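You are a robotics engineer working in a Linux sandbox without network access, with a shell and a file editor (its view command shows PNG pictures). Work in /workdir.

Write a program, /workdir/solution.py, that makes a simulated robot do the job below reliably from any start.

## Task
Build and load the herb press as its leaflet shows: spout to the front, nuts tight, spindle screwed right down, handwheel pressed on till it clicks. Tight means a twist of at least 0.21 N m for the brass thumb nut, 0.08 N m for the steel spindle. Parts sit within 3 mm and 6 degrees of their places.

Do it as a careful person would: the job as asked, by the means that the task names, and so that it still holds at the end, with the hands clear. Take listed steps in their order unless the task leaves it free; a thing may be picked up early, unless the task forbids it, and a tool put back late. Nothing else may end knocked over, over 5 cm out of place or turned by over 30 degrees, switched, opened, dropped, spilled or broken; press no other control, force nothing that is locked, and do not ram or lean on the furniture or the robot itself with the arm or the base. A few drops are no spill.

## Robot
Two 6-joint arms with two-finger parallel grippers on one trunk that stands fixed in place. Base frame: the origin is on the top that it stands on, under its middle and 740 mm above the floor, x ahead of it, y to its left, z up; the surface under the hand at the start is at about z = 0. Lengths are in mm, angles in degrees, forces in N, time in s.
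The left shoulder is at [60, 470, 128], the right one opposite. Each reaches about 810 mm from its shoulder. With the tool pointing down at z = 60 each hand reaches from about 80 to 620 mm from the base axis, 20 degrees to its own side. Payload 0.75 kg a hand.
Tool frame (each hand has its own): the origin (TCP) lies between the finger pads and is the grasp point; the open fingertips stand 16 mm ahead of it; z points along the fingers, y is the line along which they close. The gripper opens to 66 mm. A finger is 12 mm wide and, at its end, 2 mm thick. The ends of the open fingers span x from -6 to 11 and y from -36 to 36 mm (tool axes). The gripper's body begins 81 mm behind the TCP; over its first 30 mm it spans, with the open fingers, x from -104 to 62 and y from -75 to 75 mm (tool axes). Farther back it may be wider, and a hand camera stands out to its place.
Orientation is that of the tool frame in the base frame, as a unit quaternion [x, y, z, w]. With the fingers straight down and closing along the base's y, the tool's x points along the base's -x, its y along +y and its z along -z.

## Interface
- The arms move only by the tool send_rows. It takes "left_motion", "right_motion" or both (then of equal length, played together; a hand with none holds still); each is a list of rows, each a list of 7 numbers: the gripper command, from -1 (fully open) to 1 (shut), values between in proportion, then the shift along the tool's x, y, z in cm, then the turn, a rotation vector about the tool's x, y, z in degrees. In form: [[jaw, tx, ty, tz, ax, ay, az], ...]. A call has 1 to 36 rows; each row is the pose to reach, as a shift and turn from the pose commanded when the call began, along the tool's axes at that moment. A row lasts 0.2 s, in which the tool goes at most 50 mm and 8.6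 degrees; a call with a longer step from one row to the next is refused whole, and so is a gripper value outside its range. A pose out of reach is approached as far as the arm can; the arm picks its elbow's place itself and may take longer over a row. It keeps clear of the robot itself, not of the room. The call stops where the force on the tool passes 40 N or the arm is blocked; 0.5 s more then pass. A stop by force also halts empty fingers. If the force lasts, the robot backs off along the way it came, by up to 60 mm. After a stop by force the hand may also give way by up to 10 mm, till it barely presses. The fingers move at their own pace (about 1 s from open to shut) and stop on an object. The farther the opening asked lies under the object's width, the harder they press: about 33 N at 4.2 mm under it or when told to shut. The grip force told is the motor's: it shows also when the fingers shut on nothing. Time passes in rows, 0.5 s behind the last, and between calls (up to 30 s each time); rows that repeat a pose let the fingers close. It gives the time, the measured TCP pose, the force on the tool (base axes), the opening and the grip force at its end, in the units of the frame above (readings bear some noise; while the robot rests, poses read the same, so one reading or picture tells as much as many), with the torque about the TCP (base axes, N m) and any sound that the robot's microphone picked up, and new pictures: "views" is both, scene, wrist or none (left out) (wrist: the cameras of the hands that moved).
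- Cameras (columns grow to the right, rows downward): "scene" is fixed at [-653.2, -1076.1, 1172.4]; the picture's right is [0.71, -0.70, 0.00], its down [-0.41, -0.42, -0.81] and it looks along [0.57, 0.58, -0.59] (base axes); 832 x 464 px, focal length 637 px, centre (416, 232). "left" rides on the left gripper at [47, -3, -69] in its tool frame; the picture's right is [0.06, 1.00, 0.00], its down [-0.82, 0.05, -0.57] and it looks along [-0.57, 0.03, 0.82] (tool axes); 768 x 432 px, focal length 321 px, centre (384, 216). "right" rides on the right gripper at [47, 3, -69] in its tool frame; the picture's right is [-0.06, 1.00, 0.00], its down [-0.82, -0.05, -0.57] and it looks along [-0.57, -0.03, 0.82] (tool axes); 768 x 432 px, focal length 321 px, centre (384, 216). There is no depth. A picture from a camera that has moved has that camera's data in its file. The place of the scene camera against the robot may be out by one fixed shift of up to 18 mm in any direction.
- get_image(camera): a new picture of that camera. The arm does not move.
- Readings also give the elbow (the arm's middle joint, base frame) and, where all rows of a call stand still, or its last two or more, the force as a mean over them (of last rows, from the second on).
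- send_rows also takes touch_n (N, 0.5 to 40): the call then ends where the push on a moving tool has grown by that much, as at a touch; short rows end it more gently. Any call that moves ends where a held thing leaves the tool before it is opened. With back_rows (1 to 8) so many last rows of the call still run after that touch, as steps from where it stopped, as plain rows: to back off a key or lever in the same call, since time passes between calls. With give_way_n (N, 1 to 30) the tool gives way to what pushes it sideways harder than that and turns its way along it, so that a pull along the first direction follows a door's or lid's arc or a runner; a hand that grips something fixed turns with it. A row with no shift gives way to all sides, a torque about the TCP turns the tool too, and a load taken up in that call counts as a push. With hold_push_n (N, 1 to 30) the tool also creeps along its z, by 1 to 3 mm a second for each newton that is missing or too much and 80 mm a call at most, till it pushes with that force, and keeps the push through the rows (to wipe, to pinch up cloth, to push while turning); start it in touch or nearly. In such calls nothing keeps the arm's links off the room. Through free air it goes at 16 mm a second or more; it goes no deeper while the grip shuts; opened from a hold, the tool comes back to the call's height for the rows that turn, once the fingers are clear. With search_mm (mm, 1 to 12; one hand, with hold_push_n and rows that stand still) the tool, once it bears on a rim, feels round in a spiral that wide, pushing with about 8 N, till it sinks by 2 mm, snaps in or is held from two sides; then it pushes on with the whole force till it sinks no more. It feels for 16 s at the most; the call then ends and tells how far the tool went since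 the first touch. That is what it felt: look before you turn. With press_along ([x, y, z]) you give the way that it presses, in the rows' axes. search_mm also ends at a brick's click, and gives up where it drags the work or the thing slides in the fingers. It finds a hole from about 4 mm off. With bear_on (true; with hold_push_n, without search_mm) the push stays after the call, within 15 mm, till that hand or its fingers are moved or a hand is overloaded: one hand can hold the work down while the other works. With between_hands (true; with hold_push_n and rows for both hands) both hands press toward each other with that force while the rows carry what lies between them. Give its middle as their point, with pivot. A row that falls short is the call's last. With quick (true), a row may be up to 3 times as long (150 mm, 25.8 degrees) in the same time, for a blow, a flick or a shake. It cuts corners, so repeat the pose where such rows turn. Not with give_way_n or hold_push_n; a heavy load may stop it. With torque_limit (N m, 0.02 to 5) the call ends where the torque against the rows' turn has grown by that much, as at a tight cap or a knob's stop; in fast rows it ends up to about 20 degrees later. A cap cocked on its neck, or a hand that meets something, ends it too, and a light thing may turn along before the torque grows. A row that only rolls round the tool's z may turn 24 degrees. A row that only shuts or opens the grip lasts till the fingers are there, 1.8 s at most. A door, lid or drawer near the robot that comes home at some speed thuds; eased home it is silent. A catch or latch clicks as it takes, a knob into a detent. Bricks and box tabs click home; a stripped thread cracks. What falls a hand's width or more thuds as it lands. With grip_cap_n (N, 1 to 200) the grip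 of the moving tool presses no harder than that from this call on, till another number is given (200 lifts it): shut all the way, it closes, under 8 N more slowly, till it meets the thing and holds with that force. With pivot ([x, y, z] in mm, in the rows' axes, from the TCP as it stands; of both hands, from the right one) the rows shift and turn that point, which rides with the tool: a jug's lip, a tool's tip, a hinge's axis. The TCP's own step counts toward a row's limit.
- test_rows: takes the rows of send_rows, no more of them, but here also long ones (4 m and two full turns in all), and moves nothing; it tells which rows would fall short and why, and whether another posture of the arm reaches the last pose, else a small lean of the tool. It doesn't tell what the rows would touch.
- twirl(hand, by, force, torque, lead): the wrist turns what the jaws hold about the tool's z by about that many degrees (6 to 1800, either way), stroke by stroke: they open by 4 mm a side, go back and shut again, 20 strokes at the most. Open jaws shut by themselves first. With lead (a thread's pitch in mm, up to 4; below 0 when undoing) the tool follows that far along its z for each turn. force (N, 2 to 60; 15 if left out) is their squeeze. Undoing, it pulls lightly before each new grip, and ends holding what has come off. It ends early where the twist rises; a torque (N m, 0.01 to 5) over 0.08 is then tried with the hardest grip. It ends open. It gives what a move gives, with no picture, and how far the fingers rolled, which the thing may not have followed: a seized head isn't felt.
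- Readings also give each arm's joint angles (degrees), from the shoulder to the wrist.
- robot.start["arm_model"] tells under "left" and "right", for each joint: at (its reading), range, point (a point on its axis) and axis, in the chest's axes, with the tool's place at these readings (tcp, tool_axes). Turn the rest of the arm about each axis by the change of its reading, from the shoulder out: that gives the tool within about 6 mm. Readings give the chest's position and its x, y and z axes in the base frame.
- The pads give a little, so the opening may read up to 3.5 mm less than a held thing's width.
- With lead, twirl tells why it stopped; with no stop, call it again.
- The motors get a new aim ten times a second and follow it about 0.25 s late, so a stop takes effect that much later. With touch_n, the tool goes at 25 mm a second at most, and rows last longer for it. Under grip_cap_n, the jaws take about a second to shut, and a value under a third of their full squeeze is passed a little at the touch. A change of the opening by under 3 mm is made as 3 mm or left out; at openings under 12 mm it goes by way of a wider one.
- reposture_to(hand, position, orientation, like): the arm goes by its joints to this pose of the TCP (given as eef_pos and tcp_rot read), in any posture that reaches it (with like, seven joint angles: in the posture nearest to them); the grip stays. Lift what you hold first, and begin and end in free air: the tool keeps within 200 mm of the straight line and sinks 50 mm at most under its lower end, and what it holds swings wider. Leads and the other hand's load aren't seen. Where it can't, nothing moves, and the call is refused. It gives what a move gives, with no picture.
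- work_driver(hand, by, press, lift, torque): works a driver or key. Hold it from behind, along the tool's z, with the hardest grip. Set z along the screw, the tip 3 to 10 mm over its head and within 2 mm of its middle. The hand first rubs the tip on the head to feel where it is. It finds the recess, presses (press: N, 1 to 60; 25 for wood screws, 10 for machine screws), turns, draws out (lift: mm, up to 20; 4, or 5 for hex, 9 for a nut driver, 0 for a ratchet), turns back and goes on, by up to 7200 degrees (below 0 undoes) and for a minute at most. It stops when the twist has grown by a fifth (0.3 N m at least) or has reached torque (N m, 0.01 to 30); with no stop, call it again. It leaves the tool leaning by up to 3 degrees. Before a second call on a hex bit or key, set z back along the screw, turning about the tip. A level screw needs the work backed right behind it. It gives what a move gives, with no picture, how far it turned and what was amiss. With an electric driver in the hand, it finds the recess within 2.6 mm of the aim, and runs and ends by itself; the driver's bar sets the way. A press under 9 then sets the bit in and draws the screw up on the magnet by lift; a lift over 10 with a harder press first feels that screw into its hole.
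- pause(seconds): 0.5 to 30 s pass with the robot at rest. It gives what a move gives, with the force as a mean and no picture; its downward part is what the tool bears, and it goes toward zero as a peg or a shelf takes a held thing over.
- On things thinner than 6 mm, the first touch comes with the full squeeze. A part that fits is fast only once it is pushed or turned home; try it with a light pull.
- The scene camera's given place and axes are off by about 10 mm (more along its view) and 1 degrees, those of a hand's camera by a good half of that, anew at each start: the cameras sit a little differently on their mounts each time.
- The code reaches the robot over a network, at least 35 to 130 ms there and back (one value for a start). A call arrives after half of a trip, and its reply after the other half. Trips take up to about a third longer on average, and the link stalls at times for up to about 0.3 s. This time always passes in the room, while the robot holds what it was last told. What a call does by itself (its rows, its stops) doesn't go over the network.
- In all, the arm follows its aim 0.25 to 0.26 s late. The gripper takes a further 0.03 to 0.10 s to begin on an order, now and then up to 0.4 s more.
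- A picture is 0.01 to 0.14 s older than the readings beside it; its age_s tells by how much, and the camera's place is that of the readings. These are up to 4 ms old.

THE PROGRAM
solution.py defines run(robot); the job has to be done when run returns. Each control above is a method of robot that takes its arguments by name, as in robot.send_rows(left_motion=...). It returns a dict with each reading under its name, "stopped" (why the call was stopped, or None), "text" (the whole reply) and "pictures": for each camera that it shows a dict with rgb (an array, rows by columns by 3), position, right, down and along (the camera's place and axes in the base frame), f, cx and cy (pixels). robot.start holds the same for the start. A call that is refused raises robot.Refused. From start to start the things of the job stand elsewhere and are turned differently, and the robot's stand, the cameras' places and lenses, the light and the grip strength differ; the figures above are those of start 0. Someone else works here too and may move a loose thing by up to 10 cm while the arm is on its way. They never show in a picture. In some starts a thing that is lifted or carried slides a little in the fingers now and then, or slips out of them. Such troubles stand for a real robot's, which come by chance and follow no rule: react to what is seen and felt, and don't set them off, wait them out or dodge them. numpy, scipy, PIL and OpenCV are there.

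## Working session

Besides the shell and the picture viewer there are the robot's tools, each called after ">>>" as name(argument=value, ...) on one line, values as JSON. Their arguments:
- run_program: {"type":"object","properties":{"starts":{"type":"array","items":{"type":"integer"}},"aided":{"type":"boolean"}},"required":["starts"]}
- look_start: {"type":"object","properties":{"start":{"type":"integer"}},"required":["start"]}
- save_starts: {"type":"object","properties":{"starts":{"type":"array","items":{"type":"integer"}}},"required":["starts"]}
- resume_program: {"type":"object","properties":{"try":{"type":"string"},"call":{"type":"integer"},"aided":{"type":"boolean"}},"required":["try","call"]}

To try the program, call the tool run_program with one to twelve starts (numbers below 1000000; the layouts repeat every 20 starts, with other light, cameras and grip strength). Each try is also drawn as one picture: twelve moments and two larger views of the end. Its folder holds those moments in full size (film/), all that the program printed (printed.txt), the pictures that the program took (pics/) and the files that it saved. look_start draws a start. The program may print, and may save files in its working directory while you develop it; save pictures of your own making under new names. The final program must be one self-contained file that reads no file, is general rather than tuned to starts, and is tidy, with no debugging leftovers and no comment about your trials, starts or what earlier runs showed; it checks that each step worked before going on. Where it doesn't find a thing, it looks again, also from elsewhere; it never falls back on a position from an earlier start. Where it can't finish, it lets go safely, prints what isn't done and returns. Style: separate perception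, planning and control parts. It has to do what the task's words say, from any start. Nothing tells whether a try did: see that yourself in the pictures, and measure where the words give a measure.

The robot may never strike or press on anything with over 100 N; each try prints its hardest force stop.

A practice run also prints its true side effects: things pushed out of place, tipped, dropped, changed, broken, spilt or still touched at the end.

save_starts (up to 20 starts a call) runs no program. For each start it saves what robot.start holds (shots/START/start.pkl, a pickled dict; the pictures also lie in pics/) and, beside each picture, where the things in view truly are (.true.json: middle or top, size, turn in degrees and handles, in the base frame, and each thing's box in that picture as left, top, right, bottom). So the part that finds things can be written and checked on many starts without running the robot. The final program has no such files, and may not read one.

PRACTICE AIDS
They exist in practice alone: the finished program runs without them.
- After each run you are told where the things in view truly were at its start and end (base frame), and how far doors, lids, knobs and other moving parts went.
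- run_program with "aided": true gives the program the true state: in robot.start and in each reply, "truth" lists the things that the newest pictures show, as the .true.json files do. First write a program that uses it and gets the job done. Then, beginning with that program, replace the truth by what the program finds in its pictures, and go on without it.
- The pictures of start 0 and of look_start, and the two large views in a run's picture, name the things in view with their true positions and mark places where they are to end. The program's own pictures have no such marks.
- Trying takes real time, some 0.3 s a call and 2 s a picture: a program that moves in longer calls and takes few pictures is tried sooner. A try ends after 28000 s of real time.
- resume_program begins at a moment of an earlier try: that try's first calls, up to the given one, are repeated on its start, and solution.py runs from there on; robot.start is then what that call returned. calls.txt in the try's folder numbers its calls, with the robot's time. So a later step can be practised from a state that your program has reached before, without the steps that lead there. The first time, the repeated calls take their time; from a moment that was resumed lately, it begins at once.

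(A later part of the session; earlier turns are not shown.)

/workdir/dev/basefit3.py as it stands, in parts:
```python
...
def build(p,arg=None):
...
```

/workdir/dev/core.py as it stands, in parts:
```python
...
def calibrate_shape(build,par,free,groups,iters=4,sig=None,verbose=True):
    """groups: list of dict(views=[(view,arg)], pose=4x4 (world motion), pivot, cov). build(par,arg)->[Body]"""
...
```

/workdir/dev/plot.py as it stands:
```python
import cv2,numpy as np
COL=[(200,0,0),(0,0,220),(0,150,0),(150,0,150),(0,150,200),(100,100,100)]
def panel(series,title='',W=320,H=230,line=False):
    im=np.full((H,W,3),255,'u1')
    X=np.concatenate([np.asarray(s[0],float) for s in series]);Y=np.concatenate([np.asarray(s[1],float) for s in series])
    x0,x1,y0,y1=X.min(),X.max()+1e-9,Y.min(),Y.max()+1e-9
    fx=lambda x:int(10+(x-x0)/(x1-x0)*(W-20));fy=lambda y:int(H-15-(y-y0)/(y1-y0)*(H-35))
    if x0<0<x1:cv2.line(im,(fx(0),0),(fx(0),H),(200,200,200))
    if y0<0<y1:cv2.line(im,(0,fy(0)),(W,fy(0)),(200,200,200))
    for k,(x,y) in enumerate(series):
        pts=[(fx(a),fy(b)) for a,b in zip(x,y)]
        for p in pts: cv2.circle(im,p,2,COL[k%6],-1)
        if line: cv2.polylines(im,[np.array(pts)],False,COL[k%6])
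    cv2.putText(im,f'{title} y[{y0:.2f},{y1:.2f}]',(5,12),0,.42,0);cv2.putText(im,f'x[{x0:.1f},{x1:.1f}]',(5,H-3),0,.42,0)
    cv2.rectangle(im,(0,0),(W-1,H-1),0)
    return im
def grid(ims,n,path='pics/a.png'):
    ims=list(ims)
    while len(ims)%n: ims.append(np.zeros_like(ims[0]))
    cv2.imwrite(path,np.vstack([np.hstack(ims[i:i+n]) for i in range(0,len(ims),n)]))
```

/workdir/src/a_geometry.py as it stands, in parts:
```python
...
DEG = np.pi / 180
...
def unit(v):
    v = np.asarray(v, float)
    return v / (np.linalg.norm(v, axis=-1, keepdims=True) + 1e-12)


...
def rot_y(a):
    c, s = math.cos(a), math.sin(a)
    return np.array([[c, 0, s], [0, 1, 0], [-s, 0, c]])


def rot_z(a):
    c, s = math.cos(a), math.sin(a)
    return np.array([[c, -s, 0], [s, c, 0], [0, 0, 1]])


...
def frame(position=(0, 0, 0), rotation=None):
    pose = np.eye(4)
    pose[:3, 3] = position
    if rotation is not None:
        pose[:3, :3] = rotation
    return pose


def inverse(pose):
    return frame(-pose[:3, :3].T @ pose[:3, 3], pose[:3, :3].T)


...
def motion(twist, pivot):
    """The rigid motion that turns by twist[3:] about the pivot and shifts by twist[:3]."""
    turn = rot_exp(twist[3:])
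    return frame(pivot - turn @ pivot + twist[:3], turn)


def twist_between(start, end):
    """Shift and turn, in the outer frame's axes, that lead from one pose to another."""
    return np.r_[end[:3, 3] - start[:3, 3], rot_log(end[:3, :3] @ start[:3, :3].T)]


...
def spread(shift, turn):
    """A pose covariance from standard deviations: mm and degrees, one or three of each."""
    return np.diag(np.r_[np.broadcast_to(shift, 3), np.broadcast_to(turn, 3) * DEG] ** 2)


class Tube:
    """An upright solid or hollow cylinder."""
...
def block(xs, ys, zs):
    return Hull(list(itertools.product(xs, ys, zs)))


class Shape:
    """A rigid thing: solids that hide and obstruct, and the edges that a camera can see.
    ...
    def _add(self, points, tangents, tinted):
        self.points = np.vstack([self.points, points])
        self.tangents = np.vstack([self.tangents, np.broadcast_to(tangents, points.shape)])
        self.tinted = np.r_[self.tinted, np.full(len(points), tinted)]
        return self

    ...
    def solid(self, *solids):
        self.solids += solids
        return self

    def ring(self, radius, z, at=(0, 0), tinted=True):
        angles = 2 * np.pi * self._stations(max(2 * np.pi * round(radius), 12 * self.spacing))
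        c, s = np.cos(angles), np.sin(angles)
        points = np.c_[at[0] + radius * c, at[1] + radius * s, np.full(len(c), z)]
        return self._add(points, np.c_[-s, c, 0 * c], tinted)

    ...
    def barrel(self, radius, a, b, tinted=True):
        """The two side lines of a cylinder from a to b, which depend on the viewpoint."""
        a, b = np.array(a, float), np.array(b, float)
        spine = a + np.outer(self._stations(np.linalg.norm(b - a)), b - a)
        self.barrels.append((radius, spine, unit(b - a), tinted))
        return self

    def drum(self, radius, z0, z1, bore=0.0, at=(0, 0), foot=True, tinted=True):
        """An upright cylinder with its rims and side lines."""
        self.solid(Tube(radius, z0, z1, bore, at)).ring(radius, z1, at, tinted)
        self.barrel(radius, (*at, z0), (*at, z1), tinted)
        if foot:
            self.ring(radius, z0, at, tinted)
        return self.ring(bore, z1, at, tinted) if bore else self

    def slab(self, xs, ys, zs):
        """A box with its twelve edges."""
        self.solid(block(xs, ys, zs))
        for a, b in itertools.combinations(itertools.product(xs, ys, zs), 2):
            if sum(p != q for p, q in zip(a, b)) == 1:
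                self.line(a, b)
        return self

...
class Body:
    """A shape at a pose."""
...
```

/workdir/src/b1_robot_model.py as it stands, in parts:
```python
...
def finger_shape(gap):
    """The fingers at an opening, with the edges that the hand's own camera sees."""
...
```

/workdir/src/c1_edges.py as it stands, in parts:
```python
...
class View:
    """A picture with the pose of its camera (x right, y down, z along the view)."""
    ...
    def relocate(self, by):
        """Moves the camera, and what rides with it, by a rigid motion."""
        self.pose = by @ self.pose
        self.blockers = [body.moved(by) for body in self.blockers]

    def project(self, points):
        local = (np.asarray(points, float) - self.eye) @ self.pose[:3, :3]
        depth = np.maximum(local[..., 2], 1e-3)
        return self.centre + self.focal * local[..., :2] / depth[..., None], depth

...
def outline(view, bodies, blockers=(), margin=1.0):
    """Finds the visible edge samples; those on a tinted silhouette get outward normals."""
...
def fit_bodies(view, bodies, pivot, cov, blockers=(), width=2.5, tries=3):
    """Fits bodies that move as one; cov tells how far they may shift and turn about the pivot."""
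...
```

>>> run_program(starts=[0,4,7], aided=true)

```text
start 0: the program ran to its end; ended at 523 s after 435 calls; force stops 1, the hardest at 46 N; side effects: none; picture: runs/008_start0/film.png
truly, at the start (base frame, mm): drip pan middle [142.0, -177.0, 10.0], turned -128.0 degrees; brass sieve middle [348.0, 334.0, 27.0], turned -92.0 degrees; perforated cylinder middle [261.0, -24.0, 30.0], turned 30.0 degrees; herb bag middle [474.0, 65.0, 10.0], turned 128.0 degrees; white divider middle [346.0, 254.0, 25.0], turned -92.0 degrees; herb bag middle [475.0, -361.0, 10.0], turned -87.0 degrees; steel ram middle [305.0, -103.0, 15.0], turned 4.0 degrees; black pillar middle [485.0, 330.0, 59.0], turned -92.0 degrees; black pillar middle [483.0, 273.0, 59.0], turned -92.0 degrees; blue crossbeam middle [406.0, -154.0, 9.0], turned -103.0 degrees; brass thumb nut middle [420.0, 339.0, 18.0], turned -92.0 degrees; brass thumb nut middle [419.0, 289.0, 18.0], turned -92.0 degrees; steel spindle middle [425.0, 234.0, 47.0], turned -92.0 degrees; red handwheel middle [176.0, 199.0, 9.0], turned 58.0 degrees; green sprayer middle [280.0, -405.0, 46.0], turned -59.0 degrees; wooden parts board middle [409.0, 287.0, 20.0], turned -92.0 degrees
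truly, at the end (base frame, mm): drip pan middle [142.0, -177.0, 10.0], turned -128.0 degrees; brass sieve middle [348.0, 334.0, 27.0], turned -92.0 degrees; perforated cylinder middle [261.0, -24.0, 30.0], turned 30.0 degrees; herb bag middle [474.0, 65.0, 10.0], turned 128.0 degrees; white divider middle [346.0, 254.0, 25.0], turned -92.0 degrees; herb bag middle [475.0, -361.0, 10.0], turned -87.0 degrees; steel ram middle [305.0, -103.0, 15.0], turned 4.0 degrees; black pillar middle [485.0, 330.0, 59.0], turned -92.0 degrees; black pillar middle [483.0, 273.0, 59.0], turned -92.0 degrees; blue crossbeam middle [406.0, -154.0, 9.0], turned -103.0 degrees; brass thumb nut middle [420.0, 339.0, 18.0], turned -92.0 degrees; brass thumb nut middle [419.0, 289.0, 18.0], turned -92.0 degrees; steel spindle middle [425.0, 234.0, 47.0], turned -92.0 degrees; red handwheel middle [176.0, 199.0, 9.0], turned 58.0 degrees; green sprayer middle [280.0, -405.0, 46.0], turned -59.0 degrees; green sprayer middle [280.0, -455.0, 46.0], turned -28.0 degrees
left [0.59 0.57 0.62 0.65 0.67 0.58 0.62 0.58 0.63] [ 0.27 -0.06  0.31 -1.16 -0.08 -1.72 -0.06 -0.04 -0.03 -0.09] [ 1.3  1.5 -0.4 -0.  -0.   0.3]
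right [0.65 0.59 0.54 0.62 0.66] [ 0.02  0.67 -0.38  0.83  0.23 -2.31 -0.2  -0.1  -0.08 -0.05] [ 1.5 -3.5 -0.5 -0.   0.   0.3]
lat [1.06 0.79 0.54 0.62 0.51 0.57 0.36 0.46 0.37 0.57] z [0.84 0.71 1.12 0.76 0.5  0.42 0.65 0.65 0.81 0.73]

start 4: the program ran to its end; ended at 502 s after 453 calls; force stops 0; side effects: none; picture: runs/008_start4/film.png
truly, at the start (base frame, mm): drip pan middle [245.0, -270.0, 10.0], turned -75.0 degrees; brass sieve middle [350.0, 254.0, 27.0], turned -91.0 degrees; perforated cylinder middle [475.0, -244.0, 30.0], turned 81.0 degrees; herb bag middle [473.0, -22.0, 10.0], turned -35.0 degrees; white divider middle [348.0, 174.0, 25.0], turned -91.0 degrees; herb bag middle [437.0, -384.0, 10.0], turned 149.0 degrees; steel ram middle [460.0, -170.0, 15.0], turned 88.0 degrees; black pillar middle [487.0, 252.0, 59.0], turned -91.0 degrees; black pillar middle [486.0, 195.0, 59.0], turned -91.0 degrees; blue crossbeam middle [156.0, -43.0, 9.0], turned -166.0 degrees; brass thumb nut middle [422.0, 260.0, 18.0], turned -91.0 degrees; brass thumb nut middle [421.0, 210.0, 18.0], turned -91.0 degrees; steel spindle middle [425.0, 103.0, 11.0], turned -86.0 degrees; red handwheel middle [229.0, 175.0, 9.0], turned -65.0 degrees; wooden parts board middle [411.0, 208.0, 20.0], turned -91.0 degrees; green sprayer middle [280.0, -505.0, 46.0], turned -59.0 degrees
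truly, at the end (base frame, mm): drip pan middle [245.0, -270.0, 10.0], turned -75.0 degrees; brass sieve middle [350.0, 254.0, 27.0], turned -91.0 degrees; perforated cylinder middle [418.0, -271.0, 30.0], turned 82.0 degrees; herb bag middle [473.0, -22.0, 10.0], turned -35.0 degrees; white divider middle [348.0, 174.0, 25.0], turned -91.0 degrees; herb bag middle [437.0, -384.0, 10.0], turned 149.0 degrees; steel ram middle [460.0, -170.0, 15.0], turned 88.0 degrees; black pillar middle [487.0, 252.0, 59.0], turned -91.0 degrees; black pillar middle [486.0, 195.0, 59.0], turned -91.0 degrees; blue crossbeam middle [156.0, -43.0, 9.0], turned -166.0 degrees; brass thumb nut middle [422.0, 260.0, 18.0], turned -91.0 degrees; brass thumb nut middle [421.0, 210.0, 18.0], turned -91.0 degrees; steel spindle middle [425.0, 103.0, 11.0], turned -86.0 degrees; red handwheel middle [229.0, 175.0, 9.0], turned -65.0 degrees; green sprayer middle [280.0, -505.0, 46.0], turned -59.0 degrees; green sprayer middle [230.0, -505.0, 46.0], turned 34.0 degrees
left [0.59 0.61 0.56 0.59 0.64] [-0.78  0.42 -0.3   1.78 -0.57  3.8  -0.11 -0.02 -0.01 -0.04] [-2.2  0.3 -0.5 -0.1 -0.1  0.2]
right [0.67 0.67 0.6  0.72 0.68 0.59 0.65 0.6  0.66] [-0.04  0.56  0.06  0.38  2.49  1.72 -0.17 -0.18 -0.02 -0.22] [ 8.2 -1.7 -0.4 -0.   0.1  0.5]
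lat [1.3  0.76 0.94 0.65 0.71 0.69 0.58 0.68 0.59 1.12] z [0.92 0.79 0.94 0.82 0.57 0.64 0.65 0.9  0.99 1.2 ]

start 7: the program ran to its end; ended at 502 s after 427 calls; force stops 0; side effects: none; picture: runs/008_start7/film.png
truly, at the start (base frame, mm): drip pan middle [284.0, -278.0, 10.0], turned -105.0 degrees; brass sieve middle [323.0, 272.0, 27.0], turned -88.0 degrees; perforated cylinder middle [432.0, -239.0, 30.0], turned -92.0 degrees; herb bag middle [463.0, 42.0, 10.0], turned 150.0 degrees; white divider middle [326.0, 192.0, 25.0], turned -88.0 degrees; herb bag middle [483.0, -365.0, 10.0], turned -111.0 degrees; steel ram middle [549.0, -258.0, 15.0], turned 149.0 degrees; black pillar middle [460.0, 276.0, 59.0], turned -88.0 degrees; black pillar middle [462.0, 219.0, 59.0], turned -88.0 degrees; blue crossbeam middle [167.0, -78.0, 9.0], turned 142.0 degrees; brass thumb nut middle [414.0, 283.0, 18.0], turned -145.0 degrees; brass thumb nut middle [397.0, 231.0, 18.0], turned -88.0 degrees; steel spindle middle [407.0, 177.0, 47.0], turned -88.0 degrees; red handwheel middle [119.0, 101.0, 9.0], turned 160.0 degrees; wooden parts board middle [387.0, 229.0, 20.0], turned -88.0 degrees; orange cap middle [245.0, 350.0, 20.0], turned -90.0 degrees
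truly, at the end (base frame, mm): drip pan middle [284.0, -278.0, 10.0], turned -105.0 degrees; brass sieve middle [323.0, 272.0, 27.0], turned -88.0 degrees; perforated cylinder middle [432.0, -239.0, 30.0], turned -92.0 degrees; herb bag middle [463.0, 42.0, 10.0], turned 150.0 degrees; white divider middle [326.0, 192.0, 25.0], turned -88.0 degrees; herb bag middle [483.0, -365.0, 10.0], turned -111.0 degrees; steel ram middle [549.0, -258.0, 15.0], turned 149.0 degrees; black pillar middle [460.0, 276.0, 59.0], turned -88.0 degrees; black pillar middle [462.0, 219.0, 59.0], turned -88.0 degrees; blue crossbeam middle [167.0, -78.0, 9.0], turned 142.0 degrees; brass thumb nut middle [414.0, 283.0, 18.0], turned -145.0 degrees; brass thumb nut middle [397.0, 231.0, 18.0], turned -88.0 degrees; steel spindle middle [407.0, 177.0, 47.0], turned -88.0 degrees; red handwheel middle [119.0, 101.0, 9.0], turned 160.0 degrees; green sprayer middle [280.0, -505.0, 46.0], turned -59.0 degrees; green sprayer middle [230.0, -505.0, 46.0], turned 34.0 degrees
left [0.62 0.64 0.58 0.62 0.67] [-0.95  0.56 -0.2   2.97 -0.4  -2.69 -0.07 -0.07 -0.03 -0.06] [-3.1 -1.7 -0.4 -0.   0.   0.2]
right [0.62 0.61 0.57 0.67 0.64 0.55 0.57 0.57 0.58] [-0.38  0.08 -0.03  1.98  0.09  2.69 -0.07 -0.1  -0.05 -0.1 ] [ 0.8 -3.6 -0.4  0.1  0.1  0.3]
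lat [0.86 0.79 0.77 0.68 0.77 0.32 0.35 0.25 0.34 0.64] z [1.12 1.17 0.96 0.9  0.89 0.77 0.43 0.77 0.41 0.65]
```

```bash
cd /workdir && cat > dev/crops.py <<'E'
from core import *
def load(run):
    L,ST=pickle.load(open(f'runs/{run}/log.pkl','rb'));return L
def mkview(l): return View(l['pic'],l['T']@l['mount'],[Body(finger_shape(round(l['gap'])),l['T'])])
def crop(l,c,size,out=380):
    v=mkview(l);p,d=v.project(c);s=size*321/d*1.15
    M=np.array([[-s/out,0,p[0]+s/2],[0,-s/out,p[1]+s/2]])
    return cv2.warpAffine(v.rgb[:,:,::-1],M,(out,out),flags=cv2.INTER_CUBIC|cv2.WARP_INVERSE_MAP)
if __name__=='__main__':
    ims=[]
    for spec in sys.argv[1:]:
        s,tag,idx=spec.split(':');L=[l for l in load('008_start'+s) if l['tag']==tag]
        for i in idx:
            l=L[int(i)]
            if tag=='rod': c=l['B'][:3,3]+[0,72 if l['h']=='left' else -72,136];size=25
            else:
                c=np.array(l['truth']['centre']);size=max(l['truth']['size'])*1.1
                if tag=='pillar':c=c+[0,0,42];size=40
            ims.append(crop(l,c,size))
    grid(ims,5)
E
timeout 200 python3 dev/crops.py 0:sieve:02 7:sieve:2 0:nut:02 7:nut:25 0:spindle:02 4:spindle:012 0:handwheel:02 4:handwheel:2 0:pillar:02 4:rod:01 0:divider:2 && python3 -c "
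import pickle
for l in pickle.load(open('runs/008_start4/log.pkl','rb'))[0]:
    if l['tag'] in('spindle','handwheel','sieve','nut','pan','ram'):print(l['truth'])" | sort -u
```

```text
Traceback (most recent call last):
  File "/workdir/dev/crops.py", line 14, in <module>
    l=L[int(i)]
      ~^^^^^^^^
IndexError: list index out of range
```

```bash
cd /workdir && python3 -c "
import pickle,collections
for s in (0,4,7):
    L=pickle.load(open(f'runs/008_start{s}/log.pkl','rb'))[0]
    print(s,dict(collections.Counter(l['tag'] for l in L)))
    if s==4:
      for t in {l['tag']:l.get('truth') for l in L}.values():print(t)"; grep -n -i -B1 -A1 "stop" runs/008_start0/calls.txt | head
```

```text
0 {'base': 11, 'rod': 3, 'sieve': 3, 'bag': 4, 'divider': 3, 'pillar': 6, 'nut': 6, 'spindle': 3, 'handwheel': 3, 'board': 3, 'pan': 3, 'cylinder': 3, 'ram': 3, 'crossbeam': 3}
4 {'base': 11, 'rod': 3, 'sieve': 3, 'divider': 3, 'pillar': 5, 'nut': 6, 'spindle': 2, 'handwheel': 3, 'board': 3, 'pan': 3, 'cylinder': 3, 'bag': 4, 'ram': 2, 'crossbeam': 3}
None
None
{'name': 'brass sieve', 'centre': [350.0, 254.0, 27.0], 'size': [60.0, 60.0, 10.0], 'yaw': -91.0, 'tilt': 0, 'foot_top_z': [22.0, 32.0]}
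{'name': 'white divider', 'centre': [348.0, 174.0, 25.0], 'size': [44.0, 44.0, 6.0], 'yaw': -91.0, 'tilt': 0, 'foot_top_z': [22.0, 28.0]}
{'name': 'black pillar', 'centre': [486.0, 195.0, 59.0], 'size': [18.0, 18.0, 98.0], 'yaw': -91.0, 'tilt': 0, 'foot_top_z': [10.0, 108.0]}
{'name': 'brass thumb nut', 'centre': [421.0, 210.0, 18.0], 'size': [28.0, 28.0, 15.0], 'yaw': -91.0, 'tilt': 0, 'foot_top_z': [10.0, 25.0]}
{'name': 'steel spindle', 'centre': [425.0, 103.0, 11.0], 'size': [26.0, 26.0, 75.0], 'yaw': -86.0, 'tilt': 81, 'foot_top_z': [-13.0, 34.0]}
{'name': 'red handwheel', 'centre': [229.0, 175.0, 9.0], 'size': [55.0, 55.0, 18.0], 'yaw': -65.0, 'tilt': 0, 'foot_top_z': [0.0, 18.0]}
{'name': 'wooden parts board', 'centre': [411.0, 208.0, 20.0], 'size': [160.0, 210.0, 40.0], 'yaw': -91.0, 'tilt': 0, 'foot_top_z': [0.0, 40.0]}
{'name': 'drip pan', 'centre': [245.0, -270.0, 10.0], 'size': [98.0, 119.0, 20.0], 'yaw': -75.0, 'tilt': 0, 'foot_top_z': [0.0, 20.0]}
{'name': 'perforated cylinder', 'centre': [475.0, -244.0, 30.0], 'size': [51.0, 51.0, 60.0], 'yaw': 81.0, 'tilt': 0, 'foot_top_z': [0.0, 60.0]}
{'name': 'herb bag', 'centre': [437.0, -384.0, 10.0], 'size': [44.0, 44.0, 20.0], 'yaw': 149.0, 'tilt': 0, 'foot_top_z': [0.0, 20.0]}
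{'name': 'steel ram', 'centre': [460.0, -170.0, 15.0], 'size': [45.0, 45.0, 30.0], 'yaw': 88.0, 'tilt': 0, 'foot_top_z': [0.0, 30.0]}
{'name': 'blue crossbeam', 'centre': [156.0, -43.0, 9.0], 'size': [176.0, 28.0, 18.0], 'yaw': -166.0, 'tilt': 0, 'foot_top_z': [0.0, 18.0]}
7 {'base': 11, 'rod': 3, 'sieve': 3, 'bag': 4, 'divider': 3, 'pillar': 6, 'nut': 6, 'spindle': 3, 'handwheel': 3, 'board': 3, 'pan': 3, 'cylinder': 3, 'ram': 1, 'crossbeam': 3}
```

```bash
cd /workdir && timeout 200 python3 dev/crops.py 0:sieve:02 7:sieve:2 0:nut:02 7:nut:25 0:spindle:02 7:spindle:2 4:spindle:01 0:handwheel:02 4:handwheel:2 0:pillar:02 4:rod:01 0:divider:2 && echo ok
```

```text
ok
```

View /workdir/pics/a.png

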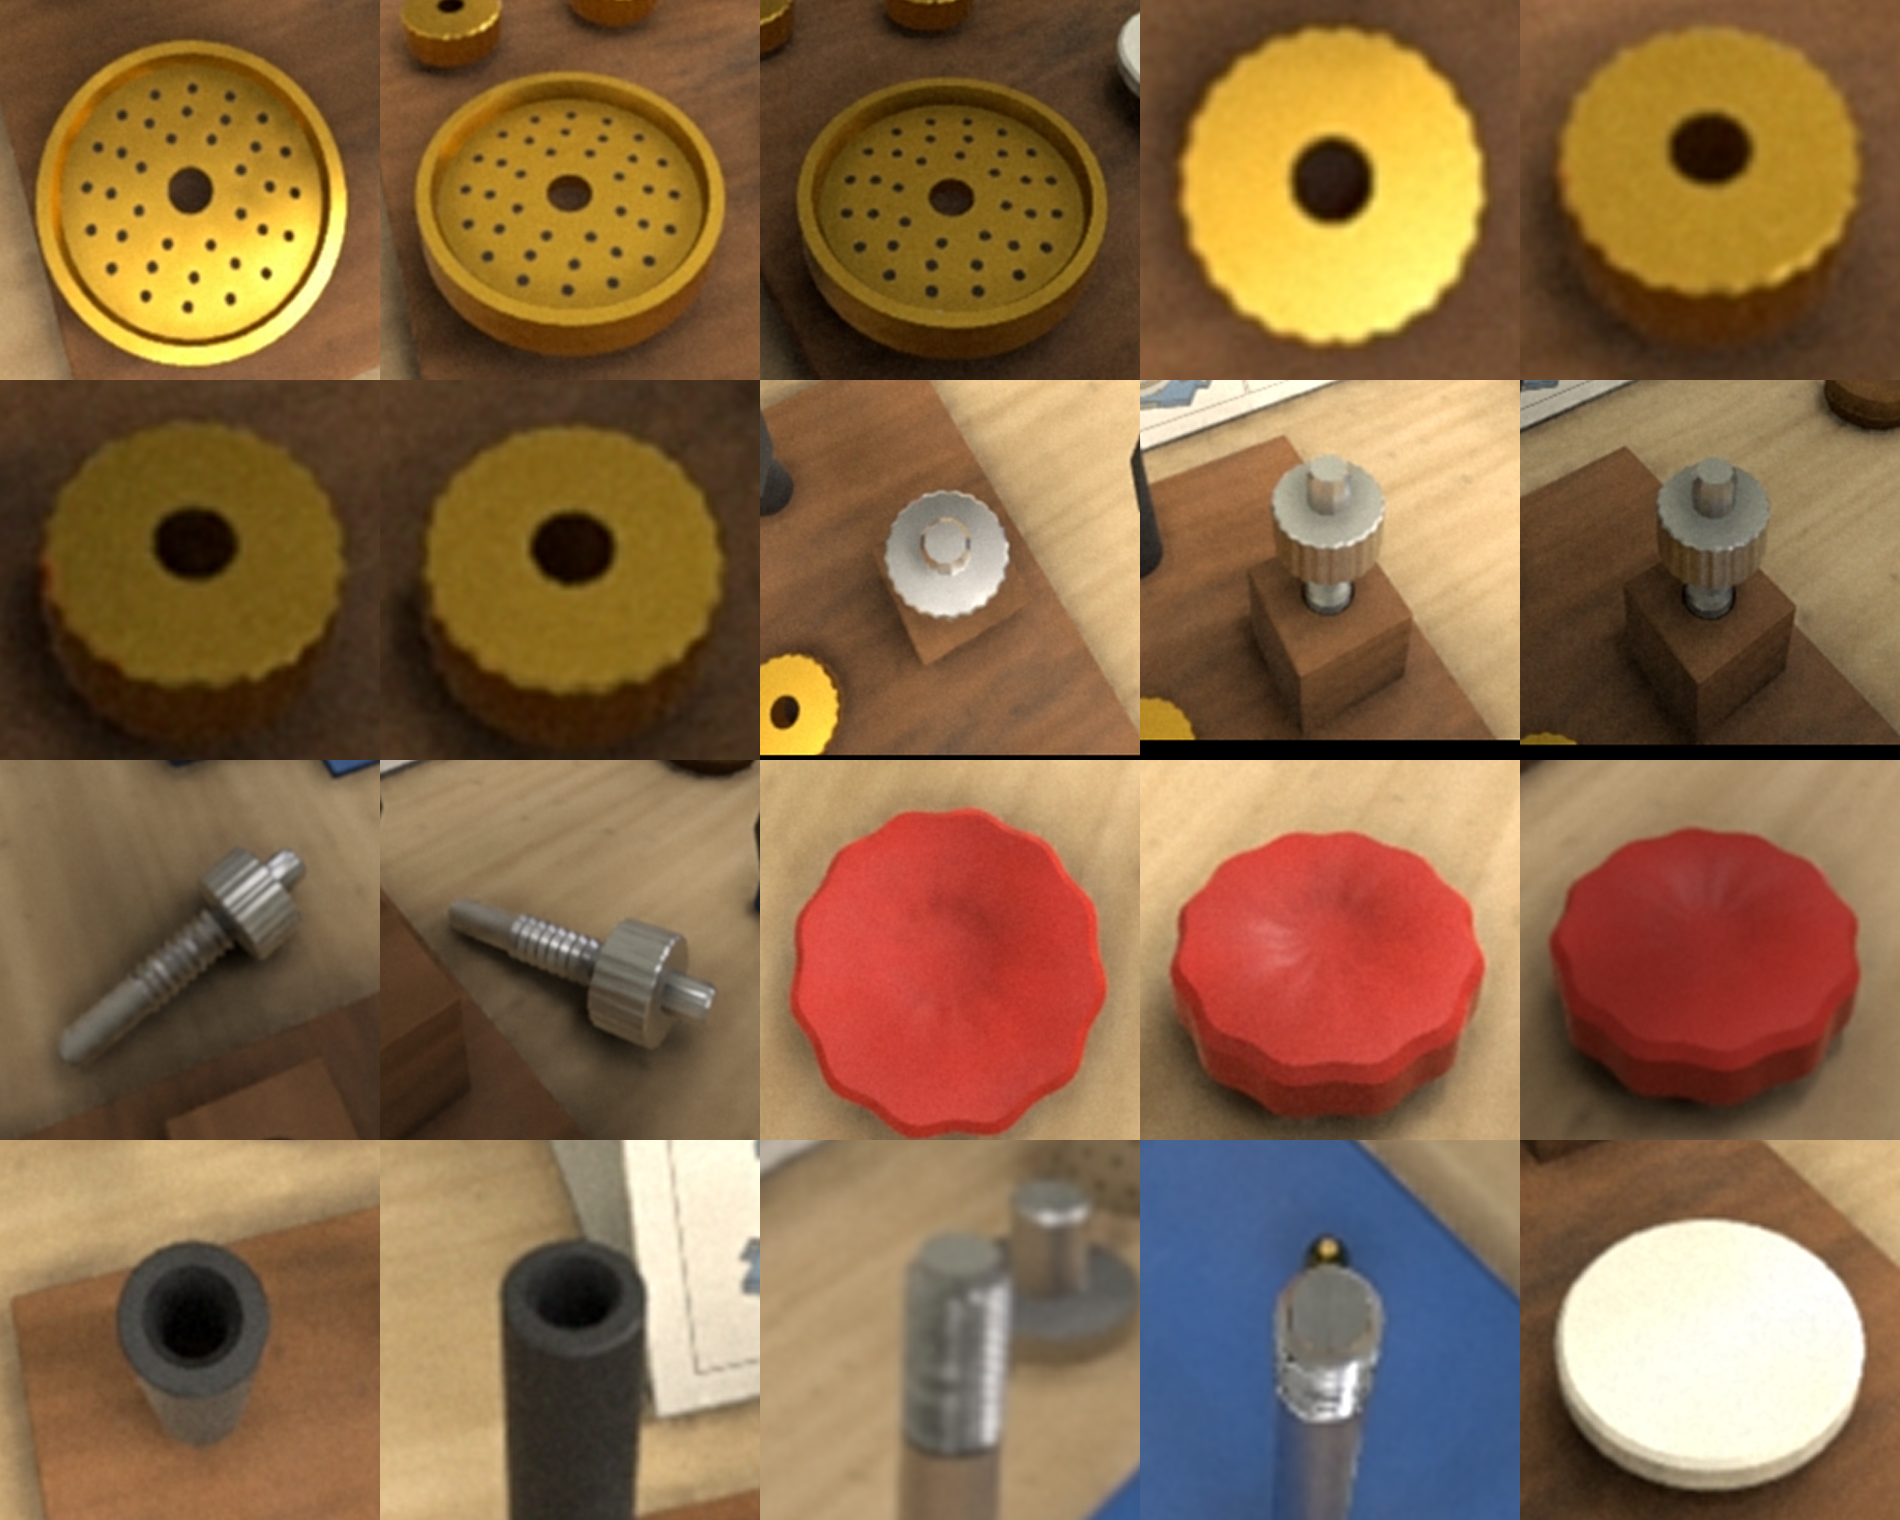

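```bash
cd /workdir && timeout 200 python3 dev/crops.py 0:pan:02 7:pan:12 4:pan:2 0:cylinder:02 7:cylinder:2 0:ram:02 4:ram:1 0:bag:0 7:bag:3 0:crossbeam:0 4:crossbeam:2 && echo ok
```

```text
ok
```

View /workdir/pics/a.png

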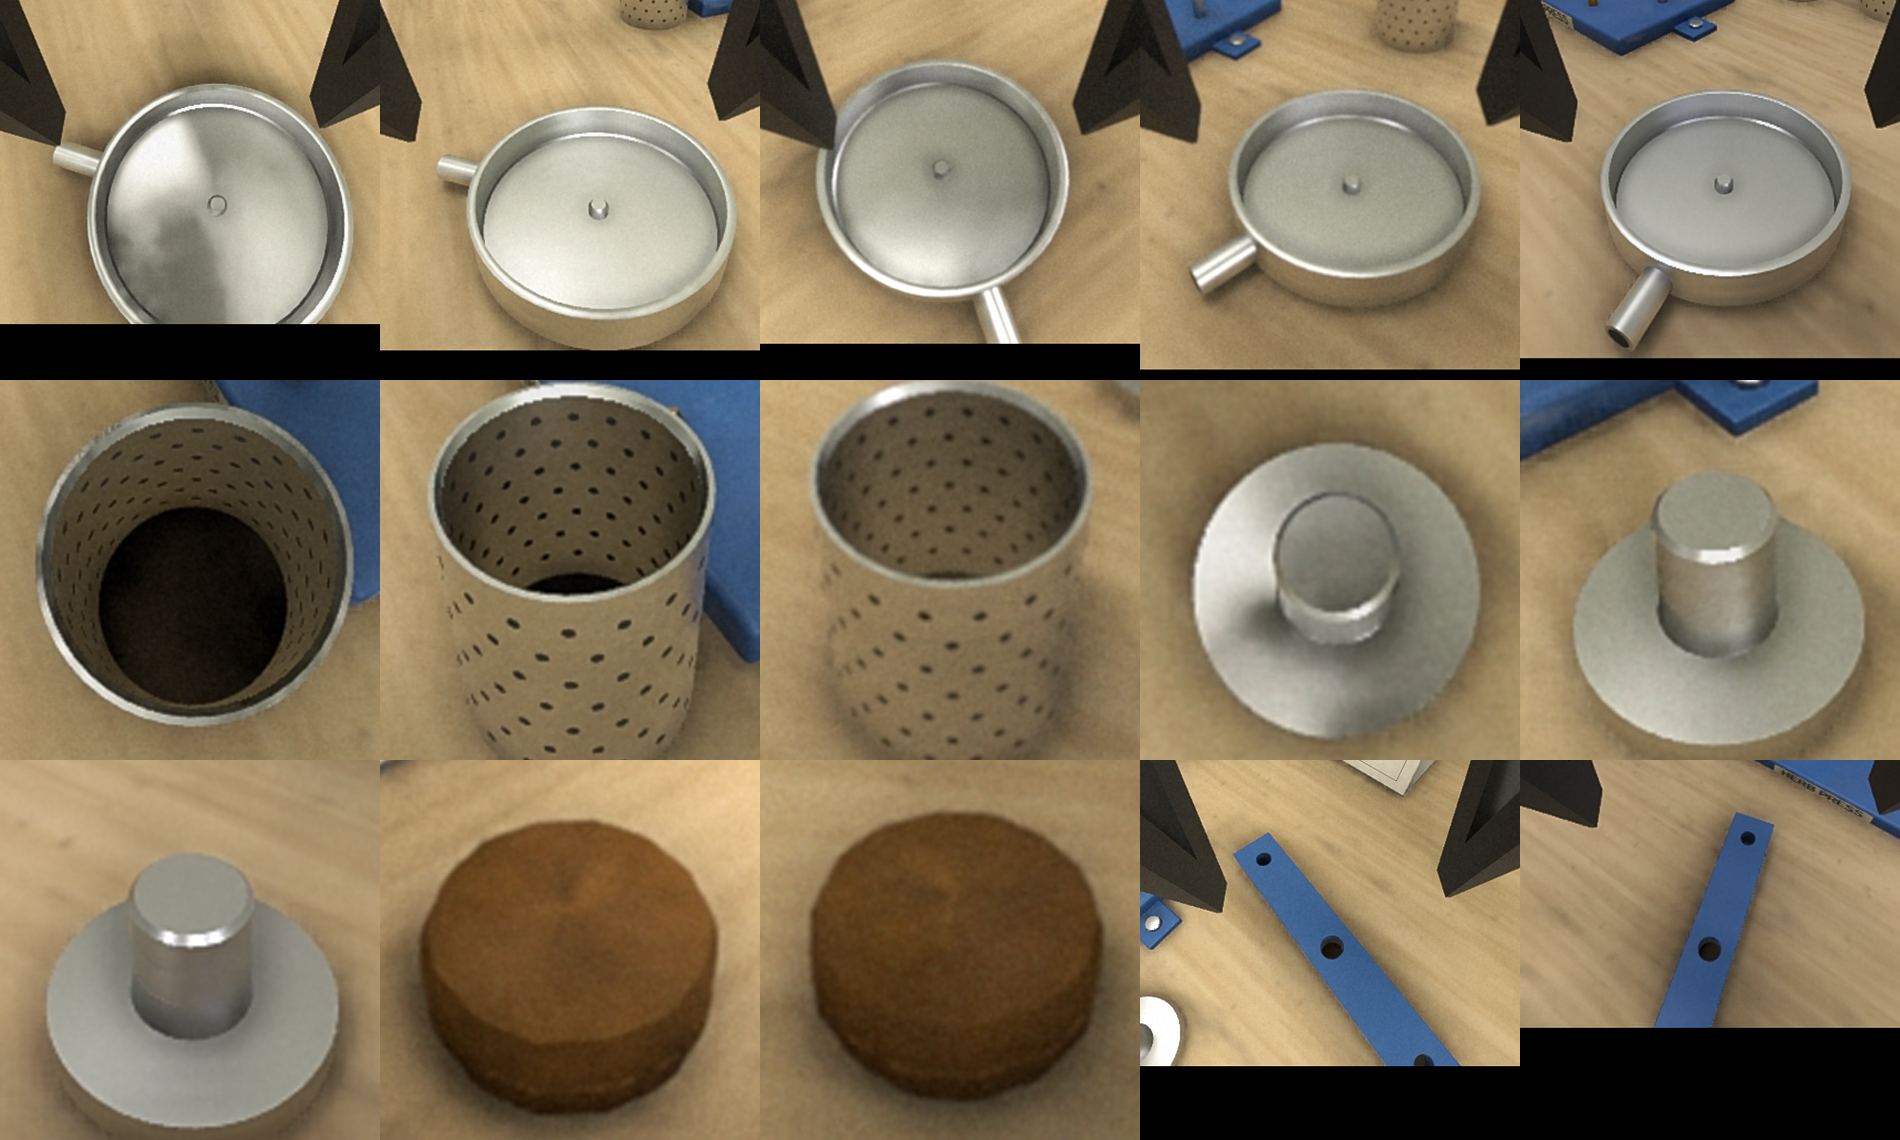

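```bash
cd /workdir && cat > dev/partfit.py <<'E'
from crops import *
def lobed(S,r,amp,z,n=12):
    a=np.linspace(0,2*np.pi,120,endpoint=False);f=lambda a:np.c_[(r+amp*np.cos(n*a))*np.cos(a),(r+amp*np.cos(n*a))*np.sin(a),z+0*a]
    return S._add(f(a),unit(f(a+.001)-f(a)),True)
def pan(p):
    S=Shape(None,2.).solid(Tube(49,0,19.5,p['bore']),Tube(48,0,p['floor']),Tube(p['pr']-.3,0,p['pz']-.3),block((-70,-49),(-4,4),(p['sz']-4,p['sz']+4)))
    S.ring(p['R'],p['z']).ring(p['bore'],p['zi']).ring(p['fr'],p['floor']).ring(p['pr'],p['pz']).barrel(p['sr'],(-69,0,p['sz']),(-51,0,p['sz']))
    return S
def sieve(p): return Shape((1,.7,-1.2)).drum(p['R'],0,10,p['bore']).solid(Tube(29,0,p['floor'],p['hole'])).ring(p['hole'],p['floor']).ring(p['fr'],p['floor'])
def cylinder(p): return Shape().solid(Tube(25.3,0,59,23.6)).ring(p['R'],60).ring(p['bore'],p['zi']).ring(p['br'],0)
def ram(p): return Shape().solid(Tube(p['R'],0,p['z']),Tube(p['sr'],0,29.2)).ring(p['R'],p['z']).ring(p['tr'],30).barrel(p['sr'],(0,0,10),(0,0,29)).ring(p['sr'],p['z'])
def bag(p): return Shape((-.3,-.6,-1)).solid(Tube(p['R'],1,p['z'])).ring(p['R'],p['z']).ring(p['R2'],p['z0']).barrel(p['R'],(0,0,4),(0,0,17))
def divider(p): return Shape((1,1,1)).solid(Tube(p['R'],p['z0'],p['z'])).ring(p['R'],p['z']).ring(p['R'],p['z0'])
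def pillar(p): return Shape((-1,-1,-1)).solid(Tube(p['R'],0,p['z'],p['m'])).ring(p['R'],p['z']).ring(p['m'],98).barrel(p['R'],(0,0,1),(0,0,97)).ring(p['R'],p['z0'])
def nut(p): return Shape((1,.7,-1.2),1.).drum(p['R'],p['z0'],p['z'],p['m'])
def spindle(p):
    S=Shape(None,1.).drum(p['R'],p['c0'],p['c1']).solid(Tube(p['sr'],60,74),Tube(p['tr'],p['t0'],50),Tube(p['pr'],1,30))
    return S.ring(p['top'],75).barrel(p['sr'],(0,0,65),(0,0,74)).barrel(p['tr'],(0,0,28),(0,0,47)).barrel(p['pr'],(0,0,3),(0,0,22)).ring(p['tip'],p['tz'])
def handwheel(p):
    S=Shape((1,-1,-.5)).solid(Tube(p['R']-p['a'],p['z0'],p['z']),Tube(p['T']-p['a'],1,18))
    lobed(S,p['R'],p['a'],p['z']);lobed(S,p['T'],p['a'],18);return lobed(S,p['R'],p['a'],p['z0'])
def crossbeam(p):
    S=Shape((-1,0,1),2.).slab((-p['w'],p['w']),(-p['l'],p['l']),(p['z0'],18))
    return S.ring(p['c'],18,tinted=False).ring(p['h'],18,(0,p['y']),False).ring(p['h'],18,(0,-p['y']),False)
P=dict(pan=dict(R=49,z=19,bore=46,zi=19,floor=3,fr=44,pr=3,pz=9,sr=5.5,sz=13),sieve=dict(R=30,bore=27,floor=3,hole=4.7,fr=27),cylinder=dict(R=25.5,bore=23.5,zi=58.5,br=23.5),
 ram=dict(R=22.5,z=8,sr=8,tr=7.2),bag=dict(R=21.5,z=19,R2=21.5,z0=3),divider=dict(R=22,z=5.3,z0=.7),pillar=dict(R=9,z=97.5,m=6,z0=.5),nut=dict(R=13.7,z0=.5,z=14.6,m=3.7),
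 spindle=dict(R=12.7,c0=48,c1=63,sr=4.6,tr=5.5,t0=25,pr=4.7,top=3.7,tip=3.5,tz=0),handwheel=dict(R=26.7,a=.8,z=16,T=25,z0=1),crossbeam=dict(w=14,l=88,z0=1,c=6.5,h=5,y=72))
FIX=dict(pan=['z'],sieve=[],cylinder=[],ram=[],bag=['z'],divider=['z'],pillar=['z'],nut=['z'],spindle=['t0','tz'],handwheel=[],crossbeam=[])
def truthpose(t):
    n=t['name'].split()[-1];c=np.array(t['centre'],float);y=t['yaw']*DEG
    if t['tilt']>20:
        return None
    c[2]=t['foot_top_z'][0];R=rot_z(y+(np.pi/2 if n in('pan','crossbeam') else 0))
    if n=='pan': c+=R[:,0]*10.5
    return frame(c,R)
if __name__=='__main__':
  ALL=[l for s in(0,4,7) for l in load(f'008_start{s}')];ims=[]
  for n in sys.argv[1:]:
    groups=[];build=globals()[n];out=[]
    for l in ALL:
        if l['tag']!=n:continue
        T=truthpose(l['truth']);v=mkview(l)
        if T is None: starts=[frame(l['truth']['centre'],rot_z(a*DEG)@rot_y(81*DEG))@frame((0,0,-37.5)) for a in range(0,360,15)]
        else: starts=[T@frame(rotation=rot_z(a*DEG)) for a in((0,7.5,15,22.5) if n=='handwheel' else (0,))]
        sp=spread((3,3,1),(.25,.25,3) if T is not None else (2,2,6))
        f,T=max(((fit_bodies(v,[Body(build(P[n]),T)],T[:3,3],sp,width=4),T) for T in starts),key=lambda x:x[0].score)
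        out.append((round(f.score,2),*twist_between(T,f.motion@T)[:3].round(1).tolist()))
        if f.score>.25: v.relocate(inverse(f.motion@T));groups.append(dict(views=[(v,None)],pose=frame(),pivot=np.zeros(3),cov=spread((2,2,.7),(.25,.25,3) if l['truth']['tilt']<20 else 3)))
    print(n,'score',np.array(out)[:,0],'mean off',np.median(out,0)[1:])
    for rep in range(2):calibrate_shape(lambda p,a:[Body(build(p))],P[n],[k for k in P[n] if k not in FIX[n]],groups,iters=5,verbose=rep)
    for G in (groups[0],groups[len(groups)//2 if n=='spindle' else -1]):
        v=G['views'][0][0];B=Body(build(P[n]),G['pose']);e=outline(v,[B]);s=np.ptp(e.pixels,axis=0).max()*1.2;c=(e.pixels.max(0)+e.pixels.min(0))/2;z=380/s
        im=cv2.warpAffine(v.rgb[:,:,::-1],np.array([[1/z,0,c[0]-s/2],[0,1/z,c[1]-s/2]]),(380,380),flags=cv2.INTER_CUBIC|cv2.WARP_INVERSE_MAP)
        for p,t in zip(e.pixels,e.tints):cv2.circle(im,tuple(((p-c+s/2)*z*8).astype(int)),7,(0,255,0) if t.any() else (255,0,255),-1,cv2.LINE_AA,3)
        ims.append(im)
  grid(ims,5)
E
timeout 550 python3 dev/partfit.py pan sieve cylinder ram bag divider pillar nut spindle handwheel crossbeam
```

```text
pan score [0.49 0.47 0.51 0.51 0.46 0.53 0.49 0.47 0.47] mean off [ 0.  -1.3 -1.9]
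rms 0.51 {} R=48.78(0.08) bore=46.05(0.08) zi=19.16(0.06) floor=4.92(0.10) fr=44.57(0.08) pr=2.67(0.06) pz=8.88(0.21) sr=5.26(0.07) sz=12.08(1.48)
sieve score [0.65 0.66 0.59 0.67 0.65 0.59 0.68 0.67 0.61] mean off [-0.1  0.2 -0.9]
rms 0.34 {} R=29.94(0.06) bore=27.19(0.05) floor=4.79(0.07) hole=4.47(0.04) fr=26.18(0.05)
cylinder score [0.56 0.58 0.65 0.53 0.04 0.09 0.5  0.48 0.55] mean off [ 0.5 -0.1 -3.2]
rms 0.49 {} R=25.13(0.06) bore=24.09(0.09) zi=57.07(0.16) br=23.17(0.05)
ram score [0.53 0.52 0.43 0.48 0.42 0.39] mean off [ 0.7  -0.45 -1.75]
rms 0.37 {} R=22.33(0.06) z=8.48(0.15) sr=9.08(0.04) tr=7.95(0.05)
bag score [0.41 0.57 0.64 0.43 0.43 0.57 0.49 0.4  0.48 0.62 0.46 0.43] mean off [ 2.85 -0.4  -6.15]
rms 0.67 {} R=21.27(0.04) R2=21.27(0.05) z0=3.46(0.14)
divider score [0.9  0.83 0.81 0.88 0.79 0.82 0.9  0.81 0.83] mean off [-0.4  0.8  0. ]
rms 0.33 {} R=22.02(0.04) z0=1.45(0.12)
pillar score [0.6  0.43 0.61 0.62 0.56 0.69 0.47 0.48 0.65 0.53 0.68 0.57 0.46 0.65 0.61 0.48 0.72] mean off [ 0.7 -0.6 -2.8]
rms 0.44 {} R=8.84(0.02) m=5.69(0.02) z0=-1.93(0.41)
nut score [0.79 0.65 0.53 0.78 0.64 0.57 0.77 0.63 0.51 0.78 0.63 0.52 0.77 0.63 0.52 0.78 0.65 0.54] mean off [ 0.25  0.2  -1.4 ]
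rms 0.4 {} R=13.61(0.02) z0=5.47(0.13) m=3.66(0.03)
spindle score [0.55 0.5  0.37 0.35 0.4  0.53 0.54 0.39] mean off [-0.5   0.5  -0.75]
rms 0.59 {} R=12.52(0.04) c0=51.23(0.12) c1=64.67(0.10) sr=4.71(0.04) tr=5.29(0.06) pr=4.70(0.07) top=3.91(0.04) tip=0.82(0.60)
handwheel score [0.41 0.45 0.5  0.4  0.43 0.48 0.39 0.42 0.42] mean off [-0.1  1.6  0.4]
rms 0.31 {} R=26.26(0.05) a=0.61(0.01) z=17.94(0.07) T=26.23(0.05) z0=9.61(0.13)
crossbeam score [0.69 0.7  0.71 0.57 0.76 0.76 0.49 0.52 0.7 ] mean off [-0.4 -0.5 -2.5]
rms 0.3 {} w=13.91(0.03) l=87.90(0.13) z0=1.23(0.13) c=6.42(0.05) h=4.77(0.04) y=72.13(0.12)
```

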